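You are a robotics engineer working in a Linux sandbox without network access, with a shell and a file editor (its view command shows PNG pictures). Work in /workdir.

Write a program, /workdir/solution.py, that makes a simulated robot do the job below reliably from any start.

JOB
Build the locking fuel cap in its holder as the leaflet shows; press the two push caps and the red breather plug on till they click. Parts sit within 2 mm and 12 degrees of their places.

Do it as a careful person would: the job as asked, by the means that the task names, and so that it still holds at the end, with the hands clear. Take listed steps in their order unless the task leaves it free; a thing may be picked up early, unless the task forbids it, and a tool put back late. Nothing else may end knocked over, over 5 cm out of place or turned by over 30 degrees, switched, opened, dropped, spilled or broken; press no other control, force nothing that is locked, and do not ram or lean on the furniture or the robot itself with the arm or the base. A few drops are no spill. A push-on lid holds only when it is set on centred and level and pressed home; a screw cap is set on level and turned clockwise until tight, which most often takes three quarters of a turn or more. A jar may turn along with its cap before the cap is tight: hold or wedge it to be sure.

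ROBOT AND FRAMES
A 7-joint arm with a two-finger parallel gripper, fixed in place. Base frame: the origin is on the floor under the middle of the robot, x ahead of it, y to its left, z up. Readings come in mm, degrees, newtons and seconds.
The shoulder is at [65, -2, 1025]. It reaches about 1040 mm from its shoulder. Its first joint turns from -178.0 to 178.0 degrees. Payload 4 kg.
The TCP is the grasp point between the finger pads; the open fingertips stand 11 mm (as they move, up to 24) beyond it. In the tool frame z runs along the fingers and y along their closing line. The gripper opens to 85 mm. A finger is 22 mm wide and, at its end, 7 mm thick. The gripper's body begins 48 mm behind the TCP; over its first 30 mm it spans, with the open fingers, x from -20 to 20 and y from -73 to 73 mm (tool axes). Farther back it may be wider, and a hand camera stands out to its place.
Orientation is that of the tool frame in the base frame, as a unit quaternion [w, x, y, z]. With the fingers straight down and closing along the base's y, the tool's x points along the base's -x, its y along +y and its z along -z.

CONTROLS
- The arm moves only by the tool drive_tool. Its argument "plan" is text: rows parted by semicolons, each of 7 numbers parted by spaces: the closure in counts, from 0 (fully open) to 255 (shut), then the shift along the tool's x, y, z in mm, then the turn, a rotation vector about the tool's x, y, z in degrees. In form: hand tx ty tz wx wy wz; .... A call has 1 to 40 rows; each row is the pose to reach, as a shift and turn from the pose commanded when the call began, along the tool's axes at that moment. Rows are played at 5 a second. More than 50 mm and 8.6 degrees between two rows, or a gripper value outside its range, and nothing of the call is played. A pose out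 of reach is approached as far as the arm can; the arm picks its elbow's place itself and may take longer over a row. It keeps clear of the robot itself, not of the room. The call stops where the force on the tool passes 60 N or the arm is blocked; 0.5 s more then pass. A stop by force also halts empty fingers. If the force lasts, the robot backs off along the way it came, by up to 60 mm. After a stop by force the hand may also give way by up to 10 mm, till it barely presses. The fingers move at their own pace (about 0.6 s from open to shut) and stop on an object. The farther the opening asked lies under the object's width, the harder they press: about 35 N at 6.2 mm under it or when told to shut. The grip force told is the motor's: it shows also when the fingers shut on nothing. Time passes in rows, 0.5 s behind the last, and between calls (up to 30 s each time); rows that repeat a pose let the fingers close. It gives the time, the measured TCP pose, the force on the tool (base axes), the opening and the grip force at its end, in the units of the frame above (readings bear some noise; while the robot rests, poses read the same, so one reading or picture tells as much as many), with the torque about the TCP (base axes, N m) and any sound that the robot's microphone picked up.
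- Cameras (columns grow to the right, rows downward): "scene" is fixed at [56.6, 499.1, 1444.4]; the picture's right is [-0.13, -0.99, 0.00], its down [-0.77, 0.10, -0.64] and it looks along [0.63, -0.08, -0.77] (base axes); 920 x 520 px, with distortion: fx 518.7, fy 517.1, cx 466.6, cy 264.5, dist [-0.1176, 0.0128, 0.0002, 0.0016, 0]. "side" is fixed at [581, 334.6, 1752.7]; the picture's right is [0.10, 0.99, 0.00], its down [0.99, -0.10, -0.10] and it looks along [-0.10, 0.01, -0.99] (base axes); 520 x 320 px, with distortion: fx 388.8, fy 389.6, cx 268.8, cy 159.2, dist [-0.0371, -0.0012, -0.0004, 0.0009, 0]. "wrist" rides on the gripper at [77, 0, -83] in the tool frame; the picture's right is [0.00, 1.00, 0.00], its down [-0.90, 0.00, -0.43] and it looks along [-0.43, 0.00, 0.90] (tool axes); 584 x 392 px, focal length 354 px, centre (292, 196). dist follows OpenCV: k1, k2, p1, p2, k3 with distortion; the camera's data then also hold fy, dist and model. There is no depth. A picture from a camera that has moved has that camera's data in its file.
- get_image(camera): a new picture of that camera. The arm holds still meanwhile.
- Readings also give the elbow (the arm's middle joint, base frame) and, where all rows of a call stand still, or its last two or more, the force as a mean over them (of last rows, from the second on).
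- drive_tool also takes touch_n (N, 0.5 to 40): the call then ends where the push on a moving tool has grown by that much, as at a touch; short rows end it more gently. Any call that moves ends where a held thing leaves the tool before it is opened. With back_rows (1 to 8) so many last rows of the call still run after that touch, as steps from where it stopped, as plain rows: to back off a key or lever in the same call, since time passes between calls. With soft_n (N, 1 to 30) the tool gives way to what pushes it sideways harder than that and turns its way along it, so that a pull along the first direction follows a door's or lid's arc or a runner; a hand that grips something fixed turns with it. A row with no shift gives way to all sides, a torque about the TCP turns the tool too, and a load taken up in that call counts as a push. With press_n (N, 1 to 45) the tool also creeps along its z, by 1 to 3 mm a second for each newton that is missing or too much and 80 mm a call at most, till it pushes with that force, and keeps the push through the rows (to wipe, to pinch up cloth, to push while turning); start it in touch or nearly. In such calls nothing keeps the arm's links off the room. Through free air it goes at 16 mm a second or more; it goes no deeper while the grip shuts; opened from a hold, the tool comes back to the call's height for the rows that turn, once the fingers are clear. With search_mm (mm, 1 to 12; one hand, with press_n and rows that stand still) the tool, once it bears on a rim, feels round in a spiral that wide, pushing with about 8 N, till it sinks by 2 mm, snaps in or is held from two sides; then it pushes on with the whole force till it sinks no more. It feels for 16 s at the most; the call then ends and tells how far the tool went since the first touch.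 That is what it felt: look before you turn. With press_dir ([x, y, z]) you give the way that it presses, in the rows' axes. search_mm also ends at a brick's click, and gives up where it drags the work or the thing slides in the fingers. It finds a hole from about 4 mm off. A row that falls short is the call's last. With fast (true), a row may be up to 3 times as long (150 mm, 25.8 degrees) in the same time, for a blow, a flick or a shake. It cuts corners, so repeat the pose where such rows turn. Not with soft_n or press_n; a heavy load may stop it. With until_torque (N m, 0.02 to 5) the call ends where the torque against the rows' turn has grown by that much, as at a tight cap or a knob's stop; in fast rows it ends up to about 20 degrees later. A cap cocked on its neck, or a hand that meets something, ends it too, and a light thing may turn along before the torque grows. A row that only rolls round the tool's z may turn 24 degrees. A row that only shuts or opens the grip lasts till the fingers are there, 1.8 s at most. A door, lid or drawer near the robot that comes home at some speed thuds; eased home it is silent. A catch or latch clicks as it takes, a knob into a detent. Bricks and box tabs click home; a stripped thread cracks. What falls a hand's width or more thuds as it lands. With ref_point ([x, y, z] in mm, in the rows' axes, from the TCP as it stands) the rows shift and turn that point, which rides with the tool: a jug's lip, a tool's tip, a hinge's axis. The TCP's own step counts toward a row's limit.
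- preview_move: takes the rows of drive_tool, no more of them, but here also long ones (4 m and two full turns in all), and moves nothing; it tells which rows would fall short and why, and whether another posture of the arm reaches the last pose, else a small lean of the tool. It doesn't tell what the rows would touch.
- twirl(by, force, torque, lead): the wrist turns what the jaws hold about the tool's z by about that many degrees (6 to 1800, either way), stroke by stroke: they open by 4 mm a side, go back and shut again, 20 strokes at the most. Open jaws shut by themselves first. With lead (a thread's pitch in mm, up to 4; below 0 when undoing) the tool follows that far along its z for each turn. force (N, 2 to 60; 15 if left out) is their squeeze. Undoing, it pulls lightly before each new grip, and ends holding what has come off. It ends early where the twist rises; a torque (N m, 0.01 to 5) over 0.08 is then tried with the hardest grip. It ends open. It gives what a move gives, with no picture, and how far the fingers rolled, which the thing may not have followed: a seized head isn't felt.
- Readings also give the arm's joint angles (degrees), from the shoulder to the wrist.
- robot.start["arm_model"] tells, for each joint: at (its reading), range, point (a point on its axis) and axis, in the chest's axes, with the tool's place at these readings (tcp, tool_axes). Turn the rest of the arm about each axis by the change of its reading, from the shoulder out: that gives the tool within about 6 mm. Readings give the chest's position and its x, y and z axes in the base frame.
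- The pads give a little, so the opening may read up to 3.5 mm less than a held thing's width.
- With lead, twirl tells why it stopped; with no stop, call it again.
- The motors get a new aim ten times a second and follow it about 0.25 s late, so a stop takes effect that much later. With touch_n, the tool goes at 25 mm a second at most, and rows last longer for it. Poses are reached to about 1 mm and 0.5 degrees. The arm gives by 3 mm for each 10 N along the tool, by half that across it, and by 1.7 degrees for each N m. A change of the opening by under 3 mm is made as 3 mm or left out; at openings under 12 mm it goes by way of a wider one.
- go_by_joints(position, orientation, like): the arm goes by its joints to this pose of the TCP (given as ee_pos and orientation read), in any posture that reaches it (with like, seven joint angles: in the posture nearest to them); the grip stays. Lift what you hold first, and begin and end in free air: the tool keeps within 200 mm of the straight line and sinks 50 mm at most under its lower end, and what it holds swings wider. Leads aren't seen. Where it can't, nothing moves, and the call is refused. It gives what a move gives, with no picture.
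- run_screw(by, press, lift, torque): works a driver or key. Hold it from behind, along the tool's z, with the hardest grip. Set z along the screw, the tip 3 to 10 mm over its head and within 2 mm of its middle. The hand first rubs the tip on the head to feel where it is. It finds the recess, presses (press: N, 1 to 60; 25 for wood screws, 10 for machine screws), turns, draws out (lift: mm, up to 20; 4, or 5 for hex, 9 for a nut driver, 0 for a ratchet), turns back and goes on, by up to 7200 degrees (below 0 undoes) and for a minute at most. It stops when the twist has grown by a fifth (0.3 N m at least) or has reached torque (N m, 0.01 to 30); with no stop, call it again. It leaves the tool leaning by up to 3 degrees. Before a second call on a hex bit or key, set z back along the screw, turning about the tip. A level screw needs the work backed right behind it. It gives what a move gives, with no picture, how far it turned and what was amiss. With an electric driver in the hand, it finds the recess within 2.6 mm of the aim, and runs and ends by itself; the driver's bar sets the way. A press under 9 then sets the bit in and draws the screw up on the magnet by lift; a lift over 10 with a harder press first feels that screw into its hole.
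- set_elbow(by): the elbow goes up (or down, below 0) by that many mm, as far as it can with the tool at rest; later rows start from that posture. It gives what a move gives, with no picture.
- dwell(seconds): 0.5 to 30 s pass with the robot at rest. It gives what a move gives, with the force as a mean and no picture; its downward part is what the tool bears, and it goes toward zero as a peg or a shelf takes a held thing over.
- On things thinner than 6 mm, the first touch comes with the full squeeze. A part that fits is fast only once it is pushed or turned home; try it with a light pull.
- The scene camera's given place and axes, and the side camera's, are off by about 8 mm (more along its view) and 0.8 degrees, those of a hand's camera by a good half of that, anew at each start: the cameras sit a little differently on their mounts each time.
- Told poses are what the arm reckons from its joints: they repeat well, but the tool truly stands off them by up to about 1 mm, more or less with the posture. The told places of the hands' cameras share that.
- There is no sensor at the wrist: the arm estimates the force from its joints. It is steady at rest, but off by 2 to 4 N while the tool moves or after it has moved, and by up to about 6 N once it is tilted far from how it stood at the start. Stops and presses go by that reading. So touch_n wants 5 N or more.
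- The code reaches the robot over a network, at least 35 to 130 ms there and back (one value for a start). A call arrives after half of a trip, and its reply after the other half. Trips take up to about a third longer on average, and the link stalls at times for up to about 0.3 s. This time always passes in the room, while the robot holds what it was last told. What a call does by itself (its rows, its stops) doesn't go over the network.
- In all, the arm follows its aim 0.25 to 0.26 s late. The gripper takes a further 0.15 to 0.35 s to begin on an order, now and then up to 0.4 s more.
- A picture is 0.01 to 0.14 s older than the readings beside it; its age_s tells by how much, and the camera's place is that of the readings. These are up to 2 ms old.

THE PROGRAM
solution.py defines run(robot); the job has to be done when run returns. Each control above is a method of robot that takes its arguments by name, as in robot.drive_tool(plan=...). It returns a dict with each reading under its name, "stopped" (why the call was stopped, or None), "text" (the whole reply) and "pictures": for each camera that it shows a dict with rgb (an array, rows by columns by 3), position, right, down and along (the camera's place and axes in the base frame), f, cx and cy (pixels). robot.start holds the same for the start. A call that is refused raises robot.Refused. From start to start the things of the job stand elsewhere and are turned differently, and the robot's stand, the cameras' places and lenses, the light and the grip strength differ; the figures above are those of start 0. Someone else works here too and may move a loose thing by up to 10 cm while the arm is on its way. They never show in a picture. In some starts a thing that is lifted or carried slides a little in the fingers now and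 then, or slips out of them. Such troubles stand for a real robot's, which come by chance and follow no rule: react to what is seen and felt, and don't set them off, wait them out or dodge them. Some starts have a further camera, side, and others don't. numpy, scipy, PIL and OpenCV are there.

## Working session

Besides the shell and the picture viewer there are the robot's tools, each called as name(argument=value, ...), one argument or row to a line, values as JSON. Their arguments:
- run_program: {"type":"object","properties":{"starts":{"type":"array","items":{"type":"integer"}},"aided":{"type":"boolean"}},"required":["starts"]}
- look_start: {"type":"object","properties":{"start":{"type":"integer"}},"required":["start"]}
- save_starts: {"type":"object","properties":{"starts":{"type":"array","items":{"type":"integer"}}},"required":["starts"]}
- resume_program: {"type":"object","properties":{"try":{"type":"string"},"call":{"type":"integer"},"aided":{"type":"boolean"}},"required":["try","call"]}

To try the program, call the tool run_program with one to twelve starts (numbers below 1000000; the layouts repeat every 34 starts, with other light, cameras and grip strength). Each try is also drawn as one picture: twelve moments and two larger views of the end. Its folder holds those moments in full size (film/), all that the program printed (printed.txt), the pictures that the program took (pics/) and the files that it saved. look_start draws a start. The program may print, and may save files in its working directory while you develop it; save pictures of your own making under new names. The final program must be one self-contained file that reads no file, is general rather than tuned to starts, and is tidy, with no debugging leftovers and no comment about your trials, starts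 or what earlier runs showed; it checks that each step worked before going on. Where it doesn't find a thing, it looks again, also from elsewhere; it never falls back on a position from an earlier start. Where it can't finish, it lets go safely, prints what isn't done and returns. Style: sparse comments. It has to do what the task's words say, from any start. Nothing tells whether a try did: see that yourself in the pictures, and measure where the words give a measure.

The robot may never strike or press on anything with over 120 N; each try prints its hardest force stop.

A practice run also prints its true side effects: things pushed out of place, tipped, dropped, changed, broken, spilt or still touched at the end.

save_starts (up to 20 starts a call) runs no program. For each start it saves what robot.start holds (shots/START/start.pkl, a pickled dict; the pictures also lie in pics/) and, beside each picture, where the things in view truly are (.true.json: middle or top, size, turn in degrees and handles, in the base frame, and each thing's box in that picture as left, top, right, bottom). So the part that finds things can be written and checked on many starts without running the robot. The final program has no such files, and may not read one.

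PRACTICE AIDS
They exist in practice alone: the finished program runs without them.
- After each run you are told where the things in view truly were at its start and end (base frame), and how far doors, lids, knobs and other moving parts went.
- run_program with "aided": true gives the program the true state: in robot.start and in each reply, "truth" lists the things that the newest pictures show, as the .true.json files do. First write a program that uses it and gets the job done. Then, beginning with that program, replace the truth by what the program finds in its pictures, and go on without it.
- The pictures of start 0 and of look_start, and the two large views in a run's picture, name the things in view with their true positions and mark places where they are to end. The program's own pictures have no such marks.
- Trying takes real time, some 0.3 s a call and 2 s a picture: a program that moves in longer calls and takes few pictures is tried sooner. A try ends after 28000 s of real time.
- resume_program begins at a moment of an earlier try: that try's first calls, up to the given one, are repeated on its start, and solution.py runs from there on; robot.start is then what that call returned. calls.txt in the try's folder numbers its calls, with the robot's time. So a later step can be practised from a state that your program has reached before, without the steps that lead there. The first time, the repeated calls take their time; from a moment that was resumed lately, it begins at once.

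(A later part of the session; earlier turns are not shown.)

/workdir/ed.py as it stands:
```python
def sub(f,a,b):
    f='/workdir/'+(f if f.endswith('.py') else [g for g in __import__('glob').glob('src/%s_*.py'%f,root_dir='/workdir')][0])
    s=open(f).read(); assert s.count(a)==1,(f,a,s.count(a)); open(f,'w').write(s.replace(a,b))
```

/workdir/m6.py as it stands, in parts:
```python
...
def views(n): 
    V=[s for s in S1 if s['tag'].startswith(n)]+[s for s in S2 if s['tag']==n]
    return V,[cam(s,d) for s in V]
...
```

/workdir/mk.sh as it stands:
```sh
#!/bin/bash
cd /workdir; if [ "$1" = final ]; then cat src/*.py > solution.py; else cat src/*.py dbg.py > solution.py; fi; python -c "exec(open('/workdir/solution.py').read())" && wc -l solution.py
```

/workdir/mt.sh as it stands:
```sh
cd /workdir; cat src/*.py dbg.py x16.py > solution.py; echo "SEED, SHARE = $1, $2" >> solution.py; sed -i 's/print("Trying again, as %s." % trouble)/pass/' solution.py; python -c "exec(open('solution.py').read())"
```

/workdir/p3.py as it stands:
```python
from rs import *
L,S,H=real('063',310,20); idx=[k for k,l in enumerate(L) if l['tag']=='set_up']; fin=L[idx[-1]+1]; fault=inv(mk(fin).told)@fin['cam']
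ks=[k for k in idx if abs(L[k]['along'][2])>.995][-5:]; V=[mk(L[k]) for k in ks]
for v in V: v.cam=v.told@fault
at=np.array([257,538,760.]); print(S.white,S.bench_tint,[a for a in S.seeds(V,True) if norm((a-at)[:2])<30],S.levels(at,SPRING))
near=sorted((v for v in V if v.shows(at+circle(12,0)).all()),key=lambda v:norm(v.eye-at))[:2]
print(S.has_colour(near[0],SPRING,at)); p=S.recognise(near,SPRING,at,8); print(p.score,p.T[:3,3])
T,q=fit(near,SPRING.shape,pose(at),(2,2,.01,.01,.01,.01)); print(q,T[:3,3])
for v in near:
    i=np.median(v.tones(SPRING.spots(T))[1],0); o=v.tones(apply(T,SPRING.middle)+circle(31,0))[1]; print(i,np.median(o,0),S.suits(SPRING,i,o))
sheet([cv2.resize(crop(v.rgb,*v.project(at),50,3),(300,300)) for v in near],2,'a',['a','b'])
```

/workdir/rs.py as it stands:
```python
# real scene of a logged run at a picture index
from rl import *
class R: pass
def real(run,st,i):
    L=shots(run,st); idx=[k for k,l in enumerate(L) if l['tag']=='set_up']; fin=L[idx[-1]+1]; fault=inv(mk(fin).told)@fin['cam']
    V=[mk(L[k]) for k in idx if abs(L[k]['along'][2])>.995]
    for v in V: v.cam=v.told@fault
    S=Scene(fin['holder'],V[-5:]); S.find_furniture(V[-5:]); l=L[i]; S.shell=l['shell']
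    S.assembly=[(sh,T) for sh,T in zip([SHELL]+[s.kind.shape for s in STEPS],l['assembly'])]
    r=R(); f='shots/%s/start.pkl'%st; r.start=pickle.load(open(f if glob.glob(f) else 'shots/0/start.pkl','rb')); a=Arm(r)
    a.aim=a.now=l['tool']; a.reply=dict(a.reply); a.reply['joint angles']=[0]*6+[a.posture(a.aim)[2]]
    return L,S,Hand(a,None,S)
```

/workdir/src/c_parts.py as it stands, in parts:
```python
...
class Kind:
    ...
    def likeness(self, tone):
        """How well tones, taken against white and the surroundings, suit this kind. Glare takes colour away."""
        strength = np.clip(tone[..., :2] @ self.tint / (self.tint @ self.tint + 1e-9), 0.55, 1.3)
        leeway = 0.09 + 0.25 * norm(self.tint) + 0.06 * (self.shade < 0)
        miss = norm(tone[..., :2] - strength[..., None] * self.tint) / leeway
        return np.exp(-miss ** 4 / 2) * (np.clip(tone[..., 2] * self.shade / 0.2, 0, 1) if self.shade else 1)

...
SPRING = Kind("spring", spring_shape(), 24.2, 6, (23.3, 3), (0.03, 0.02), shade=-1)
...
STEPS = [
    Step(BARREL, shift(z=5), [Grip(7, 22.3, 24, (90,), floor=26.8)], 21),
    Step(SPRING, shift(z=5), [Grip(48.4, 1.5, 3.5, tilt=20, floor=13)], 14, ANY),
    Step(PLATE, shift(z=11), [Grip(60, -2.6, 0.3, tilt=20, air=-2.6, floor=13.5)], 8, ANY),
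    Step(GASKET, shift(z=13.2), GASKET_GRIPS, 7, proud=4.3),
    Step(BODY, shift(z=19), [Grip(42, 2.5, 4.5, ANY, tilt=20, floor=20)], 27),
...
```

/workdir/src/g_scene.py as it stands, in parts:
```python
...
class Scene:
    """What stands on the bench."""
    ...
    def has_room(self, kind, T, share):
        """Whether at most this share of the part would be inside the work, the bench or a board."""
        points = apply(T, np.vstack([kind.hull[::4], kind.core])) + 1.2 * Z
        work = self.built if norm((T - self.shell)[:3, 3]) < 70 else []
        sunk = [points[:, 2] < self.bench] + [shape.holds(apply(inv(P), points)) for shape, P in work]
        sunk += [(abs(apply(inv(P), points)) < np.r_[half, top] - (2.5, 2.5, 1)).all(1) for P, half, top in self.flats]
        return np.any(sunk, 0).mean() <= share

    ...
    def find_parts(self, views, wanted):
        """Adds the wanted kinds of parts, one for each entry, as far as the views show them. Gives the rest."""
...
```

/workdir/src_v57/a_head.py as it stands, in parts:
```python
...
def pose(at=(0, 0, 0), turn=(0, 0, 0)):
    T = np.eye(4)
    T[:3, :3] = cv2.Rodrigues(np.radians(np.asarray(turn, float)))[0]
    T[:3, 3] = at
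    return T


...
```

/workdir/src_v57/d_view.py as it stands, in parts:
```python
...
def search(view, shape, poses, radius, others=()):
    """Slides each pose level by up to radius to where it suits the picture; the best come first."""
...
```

View /workdir/pics/a.png

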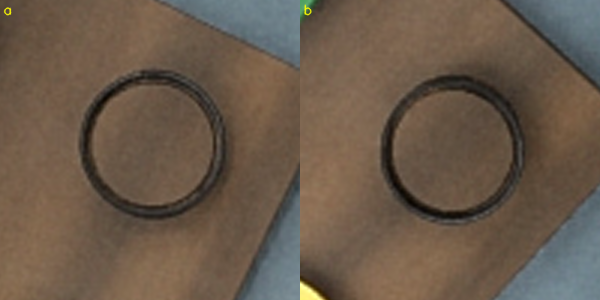

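```bash
cd /workdir && export OMP_NUM_THREADS=1 OPENBLAS_NUM_THREADS=1 && cat >> p3.py <<'E'
r=Scene.recognise
def rr(s,views,kind,place,*a,**k):
    p=r(s,views,kind,place,*a,**k)
    if kind is SPRING: print(place,p.score,[(round(m,2),T[:3,3],s.has_room(kind,T,.12),s.likeness(views,kind,T)) for m,T in search(views[0],kind.shape,[pose(place)],8)])
    return p
Scene.recognise=rr
print([k.name for k in S.find_parts(V,[s.kind for s in STEPS])])
E
python p3.py | tail -6
```

```text
0.7560464748556679 [257.11 537.28 760.  ]
[ 0.13 -0.16  4.17] [ 0.21 -0.22  4.56] 0.5807820369840307
[ 0.12 -0.13  4.16] [ 0.19 -0.22  4.58] 0.7790356615174624
[256.9  538.93 760.22] 0.0 [(0.82, array([258.25, 541.59, 760.22]), np.True_, np.float64(0.14806132308182748))]
[ 96.95 531.14 740.22] 0.36762994910110924 [(0.72, array([ 94.86, 531.51, 740.22]), np.True_, np.float64(0.4485704305183157))]
['spring']
```

```bash
cd /workdir && python - <<'E'
from ed import sub
sub('g','not twin and self.likeness(views, kind, T) > 0.2:','not twin and self.likeness(views, kind, T) > 0.1:')
E
rm -rf src_v63; cp -r src src_v63; ./mt.sh 2 1.0
```

```text
(no output)
```

run_program(
  starts=[310,341,347,352,358,364],
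  aided=true,
)

```text
start 310: the program ran to its end; ended at 1375 s after 815 calls; force stops 0; side effects: none; picture: runs/064_start310/film.png
truly, at the start (base frame, mm): fuel cap barrel middle [720.0, 141.0, 755.0], turned 17.0 degrees; seal spring middle [257.0, 538.0, 763.0], turned -53.0 degrees; seal plate middle [315.0, 462.0, 761.0], turned -53.0 degrees; rubber gasket middle [181.0, 480.0, 762.0], turned -53.0 degrees; latch body middle [98.0, 531.0, 749.0], turned -63.0 degrees; drive cam middle [337.0, 262.0, 745.0], turned -73.0 degrees; brass latch middle [533.0, 212.0, 757.0], turned -37.0 degrees; brass latch middle [573.0, 170.0, 757.0], turned -51.0 degrees; latch cover middle [552.0, 269.0, 761.0], turned -35.0 degrees; push cap middle [656.0, 386.0, 745.0], turned 171.0 degrees; push cap middle [414.0, 234.0, 745.0], turned -58.0 degrees; breather plug middle [716.0, 382.0, 746.0], turned 119.0 degrees; latch board middle [554.0, 193.0, 751.0], turned -45.0 degrees; fuel cap shell middle [416.0, 359.0, 771.0], turned -45.0 degrees
truly, at the end (base frame, mm): fuel cap barrel middle [416.0, 359.0, 768.0], turned -43.0 degrees; seal spring middle [416.0, 359.0, 756.0], turned -27.0 degrees; seal plate middle [416.0, 359.0, 760.0], turned -64.0 degrees; rubber gasket middle [416.0, 359.0, 764.0], turned -109.0 degrees; latch body middle [416.0, 359.0, 776.0], turned 138.0 degrees; drive cam middle [416.0, 359.0, 779.0], turned 137.0 degrees; brass latch middle [404.0, 370.0, 779.0], turned 137.0 degrees; brass latch middle [429.0, 348.0, 779.0], turned -42.0 degrees; latch cover middle [416.0, 359.0, 786.0], turned -42.0 degrees; push cap middle [426.0, 370.0, 792.0], turned -102.0 degrees; push cap middle [406.0,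 349.0, 792.0], turned 0.0 degrees; breather plug middle [416.0, 359.0, 790.0], turned 144.0 degrees; fuel cap shell middle [416.0, 359.0, 771.0], turned -42.0 degrees; ring board middle [248.0, 471.0, 751.0], turned -53.0 degrees; leaflet middle [521.0, 607.0, 873.0], turned -49.0 degrees; latch board middle [554.0, 193.0, 751.0], turned -45.0 degrees
The fuel cap is built.

start 341: the program ran to its end; ended at 1474 s after 831 calls; force stops 0; side effects: none; picture: runs/064_start341/film.png
truly, at the start (base frame, mm): fuel cap barrel middle [614.0, 470.0, 755.0], turned 45.0 degrees; seal spring middle [309.0, 576.0, 763.0], turned -65.0 degrees; seal plate middle [349.0, 489.0, 761.0], turned -65.0 degrees; rubber gasket middle [222.0, 536.0, 762.0], turned -65.0 degrees; latch body middle [426.0, 322.0, 749.0], turned -76.0 degrees; drive cam middle [492.0, 504.0, 745.0], turned 15.0 degrees; brass latch middle [632.0, 198.0, 757.0], turned -64.0 degrees; brass latch middle [650.0, 143.0, 757.0], turned -78.0 degrees; latch cover middle [675.0, 240.0, 761.0], turned -62.0 degrees; push cap middle [364.0, 304.0, 745.0], turned -98.0 degrees; push cap middle [670.0, 379.0, 745.0], turned 169.0 degrees; breather plug middle [630.0, 101.0, 758.0], turned 92.0 degrees; ring board middle [286.0, 513.0, 751.0], turned -65.0 degrees; fuel cap shell middle [522.0, 395.0, 771.0], turned -45.0 degrees
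truly, at the end (base frame, mm): fuel cap barrel middle [522.0, 395.0, 768.0], turned -43.0 degrees; seal spring middle [522.0, 394.0, 756.0], turned -94.0 degrees; seal plate middle [522.0, 394.0, 760.0], turned -94.0 degrees; rubber gasket middle [523.0, 395.0, 764.0], turned -79.0 degrees; latch body middle [522.0, 395.0, 776.0], turned 137.0 degrees; drive cam middle [522.0, 394.0, 779.0], turned 139.0 degrees; brass latch middle [510.0, 407.0, 779.0], turned 137.0 degrees; brass latch middle [535.0, 383.0, 779.0], turned -44.0 degrees; latch cover middle [522.0, 395.0, 786.0], turned -42.0 degrees; push cap middle [532.0, 406.0, 792.0], turned 5.0 degrees; push cap middle [512.0, 384.0, 792.0], turned -64.0 degrees; breather plug middle [522.0, 395.0, 790.0], turned 35.0 degrees; fuel cap shell middle [522.0, 395.0, 771.0], turned -42.0 degrees; leaflet middle [649.0, 636.0, 873.0], turned -44.0 degrees; latch board middle [642.0, 172.0, 751.0], turned -72.0 degrees; ring board middle [283.0, 513.0, 751.0], turned -66.0 degrees
The fuel cap is built.

start 347: the program ran to its end; ended at 1471 s after 836 calls; force stops 0; side effects: none; picture: runs/064_start347/film.png
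truly, at the start (base frame, mm): fuel cap barrel middle [675.0, 406.0, 755.0], turned 164.0 degrees; seal spring middle [382.0, 492.0, 763.0], turned -51.0 degrees; seal plate middle [443.0, 418.0, 761.0], turned -51.0 degrees; rubber gasket middle [307.0, 431.0, 762.0], turned -51.0 degrees; latch body middle [534.0, 555.0, 749.0], turned 179.0 degrees; drive cam middle [804.0, -25.0, 745.0], turned 88.0 degrees; brass latch middle [624.0, 126.0, 757.0], turned -28.0 degrees; brass latch middle [671.0, 92.0, 757.0], turned -42.0 degrees; latch cover middle [634.0, 186.0, 761.0], turned -26.0 degrees; push cap middle [601.0, 428.0, 745.0], turned -80.0 degrees; breather plug middle [678.0, 264.0, 747.0], turned 20.0 degrees; ring board middle [375.0, 424.0, 751.0], turned -51.0 degrees; fuel cap shell middle [593.0, 324.0, 771.0], turned -45.0 degrees
truly, at the end (base frame, mm): fuel cap barrel middle [593.0, 324.0, 768.0], turned 136.0 degrees; seal spring middle [592.0, 324.0, 756.0], turned -63.0 degrees; seal plate middle [593.0, 324.0, 760.0], turned -81.0 degrees; rubber gasket middle [594.0, 324.0, 764.0], turned -99.0 degrees; latch body middle [593.0, 324.0, 776.0], turned 136.0 degrees; drive cam middle [593.0, 324.0, 779.0], turned -44.0 degrees; brass latch middle [580.0, 336.0, 779.0], turned 136.0 degrees; brass latch middle [605.0, 312.0, 779.0], turned -44.0 degrees; latch cover middle [593.0, 324.0, 786.0], turned 135.0 degrees; push cap middle [603.0, 334.0, 792.0], turned -118.0 degrees; push cap middle [583.0, 314.0, 792.0], turned -171.0 degrees; breather plug middle [593.0, 324.0, 790.0], turned 170.0 degrees; fuel cap shell middle [593.0, 324.0, 771.0], turned -45.0 degrees; latch board middle [648.0, 111.0, 751.0], turned -36.0 degrees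; ring board middle [373.0, 426.0, 751.0], turned -51.0 degrees; leaflet middle [863.0, 468.0, 873.0], turned -52.0 degrees
The fuel cap is built.

start 352: the program ran to its end; ended at 1310 s after 790 calls; force stops 0; side effects: none; picture: runs/064_start352/film.png
truly, at the start (base frame, mm): fuel cap barrel middle [689.0, -64.0, 755.0], turned -104.0 degrees; seal spring middle [399.0, 477.0, 763.0], turned -49.0 degrees; seal plate middle [462.0, 405.0, 761.0], turned -49.0 degrees; rubber gasket middle [326.0, 414.0, 762.0], turned -49.0 degrees; latch body middle [306.0, 295.0, 749.0], turned 156.0 degrees; drive cam middle [606.0, 342.0, 745.0], turned -148.0 degrees; brass latch middle [678.0, 95.0, 757.0], turned -38.0 degrees; brass latch middle [718.0, 53.0, 757.0], turned -52.0 degrees; latch cover middle [698.0, 152.0, 761.0], turned -36.0 degrees; push cap middle [603.0, 184.0, 745.0], turned 12.0 degrees; push cap middle [821.0, 254.0, 745.0], turned 6.0 degrees; breather plug middle [503.0, 149.0, 746.0], turned -120.0 degrees; ring board middle [394.0, 410.0, 751.0], turned -49.0 degrees; fuel cap shell middle [557.0, 288.0, 771.0], turned -45.0 degrees; leaflet middle [659.0, 538.0, 873.0], turned -36.0 degrees
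truly, at the end (base frame, mm): fuel cap barrel middle [558.0, 289.0, 768.0], turned -45.0 degrees; seal spring middle [558.0, 289.0, 756.0], turned -64.0 degrees; seal plate middle [558.0, 288.0, 760.0], turned -64.0 degrees; rubber gasket middle [558.0, 289.0, 764.0], turned -33.0 degrees; latch body middle [558.0, 289.0, 776.0], turned 135.0 degrees; drive cam middle [558.0, 289.0, 779.0], turned 135.0 degrees; brass latch middle [546.0, 301.0, 779.0], turned 136.0 degrees; brass latch middle [570.0, 277.0, 779.0], turned -45.0 degrees; latch cover middle [558.0, 288.0, 786.0], turned 136.0 degrees; push cap middle [568.0, 299.0, 792.0], turned -140.0 degrees; push cap middle [547.0, 278.0, 792.0], turned 89.0 degrees; breather plug middle [558.0, 288.0, 790.0], turned 34.0 degrees; fuel cap shell middle [558.0, 289.0, 771.0], turned -44.0 degrees; ring board middle [394.0, 410.0, 751.0], turned -49.0 degrees; leaflet middle [659.0, 538.0, 873.0], turned -36.0 degrees; latch board middle [699.0, 76.0, 751.0], turned -46.0 degrees
The fuel cap is built.

start 358: the program ran to its end; ended at 1264 s after 771 calls; force stops 0; side effects: none; picture: runs/064_start358/film.png
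truly, at the start (base frame, mm): fuel cap barrel middle [384.0, 296.0, 755.0], turned -98.0 degrees; seal spring middle [264.0, 491.0, 763.0], turned -29.0 degrees; seal plate middle [348.0, 444.0, 761.0], turned -29.0 degrees; rubber gasket middle [217.0, 407.0, 762.0], turned -29.0 degrees; latch body middle [394.0, 545.0, 749.0], turned 115.0 degrees; drive cam middle [702.0, -13.0, 745.0], turned -127.0 degrees; brass latch middle [600.0, 152.0, 757.0], turned -35.0 degrees; brass latch middle [642.0, 113.0, 757.0], turned -49.0 degrees; latch cover middle [616.0, 210.0, 761.0], turned -33.0 degrees; push cap middle [552.0, 180.0, 757.0], turned 178.0 degrees; push cap middle [470.0, 66.0, 745.0], turned -64.0 degrees; breather plug middle [608.0, 302.0, 746.0], turned -5.0 degrees; latch board middle [621.0, 135.0, 751.0], turned -43.0 degrees; fuel cap shell middle [486.0, 288.0, 771.0], turned -45.0 degrees
truly, at the end (base frame, mm): fuel cap barrel middle [487.0, 289.0, 768.0], turned 136.0 degrees; seal spring middle [487.0, 288.0, 756.0], turned -60.0 degrees; seal plate middle [487.0, 289.0, 760.0], turned -45.0 degrees; rubber gasket middle [487.0, 289.0, 764.0], turned -13.0 degrees; latch body middle [487.0, 289.0, 776.0], turned 135.0 degrees; drive cam middle [487.0, 288.0, 779.0], turned -47.0 degrees; brass latch middle [475.0, 301.0, 779.0], turned 135.0 degrees; brass latch middle [499.0, 277.0, 779.0], turned -45.0 degrees; latch cover middle [487.0, 289.0, 786.0], turned -45.0 degrees; push cap middle [497.0, 299.0, 792.0], turned 84.0 degrees; push cap middle [477.0, 278.0, 792.0], turned -41.0 degrees; breather plug middle [487.0, 289.0, 790.0], turned 68.0 degrees; fuel cap shell middle [487.0, 289.0, 771.0], turned -45.0 degrees; latch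 board middle [621.0, 135.0, 751.0], turned -43.0 degrees; ring board middle [282.0, 425.0, 751.0], turned -29.0 degrees; leaflet middle [654.0, 535.0, 873.0], turned -51.0 degrees
The fuel cap is built.

start 364: the program ran to its end; ended at 1282 s after 770 calls; force stops 0; side effects: none; picture: runs/064_start364/film.png
truly, at the start (base frame, mm): fuel cap barrel middle [654.0, 506.0, 755.0], turned 22.0 degrees; seal spring middle [341.0, 542.0, 763.0], turned -38.0 degrees; seal plate middle [416.0, 482.0, 761.0], turned -38.0 degrees; rubber gasket middle [281.0, 466.0, 762.0], turned -38.0 degrees; latch body middle [460.0, 380.0, 749.0], turned -136.0 degrees; drive cam middle [796.0, 361.0, 745.0], turned 101.0 degrees; brass latch middle [674.0, 282.0, 757.0], turned -37.0 degrees; brass latch middle [715.0, 241.0, 757.0], turned -51.0 degrees; latch cover middle [693.0, 339.0, 761.0], turned -35.0 degrees; push cap middle [532.0, 189.0, 745.0], turned -76.0 degrees; push cap middle [744.0, 100.0, 745.0], turned -40.0 degrees; breather plug middle [631.0, 301.0, 758.0], turned -54.0 degrees; latch board middle [695.0, 264.0, 751.0], turned -45.0 degrees; fuel cap shell middle [557.0, 430.0, 771.0], turned -45.0 degrees; ring board middle [349.0, 474.0, 751.0], turned -38.0 degrees
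truly, at the end (base frame, mm): fuel cap barrel middle [558.0, 430.0, 768.0], turned 134.0 degrees; seal spring middle [558.0, 431.0, 756.0], turned -58.0 degrees; seal plate middle [558.0, 430.0, 760.0], turned -53.0 degrees; rubber gasket middle [558.0, 431.0, 764.0], turned -83.0 degrees; latch body middle [557.0, 431.0, 776.0], turned -44.0 degrees; drive cam middle [558.0, 430.0, 779.0], turned -48.0 degrees; brass latch middle [545.0, 443.0, 779.0], turned 136.0 degrees; brass latch middle [570.0, 418.0, 779.0], turned -43.0 degrees; latch cover middle [558.0, 430.0, 786.0], turned -44.0 degrees; push cap middle [547.0, 420.0, 792.0], turned 14.0 degrees; push cap middle [568.0, 441.0, 792.0], turned 136.0 degrees; breather plug middle [558.0, 430.0, 790.0], turned -81.0 degrees; fuel cap shell middle [558.0, 430.0, 771.0], turned -44.0 degrees; latch board middle [695.0, 264.0, 751.0], turned -45.0 degrees; ring board middle [347.0, 480.0, 751.0], turned -41.0 degrees; leaflet middle [781.0, 605.0, 873.0], turned -34.0 degrees
The fuel cap is built.
```

```bash
cd /workdir; python sm.py 64
```

```text
064_start310 1375s z740.25 n12|barrel DROP|spring ex(0.74 d0 t6/0) sp seat(0.77 0.0 0.6 8.4 p37)|cam DROP. SRCH0 hu(0.41 d1 t90/90) ex(0.39 d1 t90/90) RELOC DRAW <was hemmed in pic 89 @283>. SRCH0 hu(0.52 d1 t91/90) ex(0.48 d1 t90/90) RELOC hu(0.50 d1 t90/90) ex(0.50 d1 t90/90) RELOC hu(0.59 d1 t3/180) ex(0.60 d1 t0/180)|latch DROP <fingers met something beside pic 120 @393> DRAW <was hemmed in pic 122 @405>|latch DROP ex(0.84 d0 t41/40) sp sp|cap RELOC DROP RELOC|cap DROP ex(0.68 d1 t90/89) RELOC ex(0.91 d1 t90/89) RELOC|plug RELOC DROP <fingers met something beside pic 217 @760> DRAW <was hemmed in pic 219 @772> => OK
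064_start341 1474s z740.04 n12|barrel RELOC DROP ex(0.83 d1 t88/90) RELOC ex(0.81 d1 t90/90) RELOC [left @117] <rt slipped out pic 34 @117> seat(0.00 -0.3 0.2 5.9 p36) hu(0.66 d0 t73/75) RELOC <shell came up with pic 39 @137>. SRCH0.. SRCH1.. RUM seat(0.09 0.9 0.1 5.3 p54) hu(0.66 d1 t91/90) RELOC <shell came up with pic 57 @189> seat(0.00 -0.1 -0.2 5.7 p59) hu(0.87 d1 t92/90) RELOC ex(0.73 d0 t90/90) RELOC|cam DROP RELOC|latch DROP RELOC DRAW <was hemmed in pic 142 @493> sp|latch DROP ex(0.85 d1 t22/21)|cap DROP|cap DROP RELOC|plug DROP ex(0.74 d0 t180/180) RELOC ex(0.74 d0 t90/90) RELOC => OK
064_start347 1471s z739.6 n12|barrel RELOC DROP.. SRCH0 hu(0.60 d2 t87/90) ex(0.53 d2 t90/90) RELOC|spring ex(0.75 d2 t3/0)|cam RELOC DROP ex(0.71 d2 t91/90) RELOC ex(0.79 d2 t0/180)|latch DROP ex(0.71 d1 t90/90) RELOC|latch DROP ex(0.80 d2 t90/90) RELOC ex(0.75 d1 t90/90) RELOC ex(0.79 d2 t0/0)|cap DROP ex(0.80 d1 t87/89) RELOC|cap DROP ex(0.76 d1 t180/180) RELOC ex(0.91 d1 t90/89) RELOC|plug ex(0.69 d1 t90/90) RELOC DROP ex(0.66 d1 t37/38) RELOC DRAW <was hemmed in pic 204 @740> ex(0.72 d1 t90/90) RELOC DRAW <was hemmed in pic 206 @752> ex(0.76 d1 t180/180) RELOC ex(0.65 d1 t90/90) RELOC => OK
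064_start352 1310s z739.94 n12|barrel DROP. SRCH0 ex(0.57 d1 t90/90) RELOC|cam DROP RELOC|latch DROP. SRCH0 ex(0.81 d0 t180/180) RELOC ex(0.75 d0 t90/90) RELOC sp|latch DROP ex(0.76 d1 t90/90) RELOC|cap. SRCH0 DROP. SRCH0 ex(0.84 d1 t90/89) RELOC|cap RELOC DROP RELOC|plug DROP RELOC ex(0.64 d1 t90/90) RELOC => OK
064_start358 1264s z739.61 n12|barrel DROP. SRCH0 ex(0.70 d1 t90/90) RELOC|body [left @230] <rt slipped out pic 71 @230>.. SRCH0|cam [left @285] <rt slipped out pic 89 @285>. SRCH0 ex(0.76 d1 t0/180) [left @311] <rt slipped out pic 98 @311>. SRCH0 RELOC|latch DROP RELOC|latch DROP ex(0.77 d1 t133/133) RELOC|cap DROP RELOC|cap DROP. SRCH0 ex(0.70 d1 t90/89) RELOC DRAW <was hemmed in pic 191 @642>|plug DROP. SRCH0 RELOC => OK
064_start364 1282s z739.89 n12|barrel RELOC DROP ex(0.50 d0 t90/90) RELOC sp|cam RELOC DROP RELOC|latch DROP RELOC DRAW <was hemmed in pic 105 @365>|latch DROP RELOC|cap DROP. SRCH0 ex(0.90 d1 t180/180) RELOC ex(0.86 d0 t90/89) RELOC|cap DROP RELOC|plug DROP RELOC ex(0.71 d1 t90/90) RELOC => OK
```

```bash
cd /workdir && ./mk.sh final && awk 'length>120' solution.py; python -m pyflakes solution.py 2>&1 | head; grep -n "open(\|truth\|pickle\|imwrite" solution.py; sed -n 1,16p solution.py; rm -rf src_v64; cp -r src src_v64
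```

```text
1933 solution.py
python3.13: No module named pyflakes
"""Builds the locking fuel cap in its holder.

Parts are found and measured by fitting edge models to pictures of the hand camera, which is
calibrated on the holder. Lengths are in mm, angles in degrees, poses are 4 x 4 matrices.
"""
import copy
import functools
import itertools

import cv2
import numpy as np
from scipy.optimize import least_squares
from scipy.spatial.distance import cdist
from scipy.spatial.transform import Rotation

X, Y, Z = np.eye(3)
```

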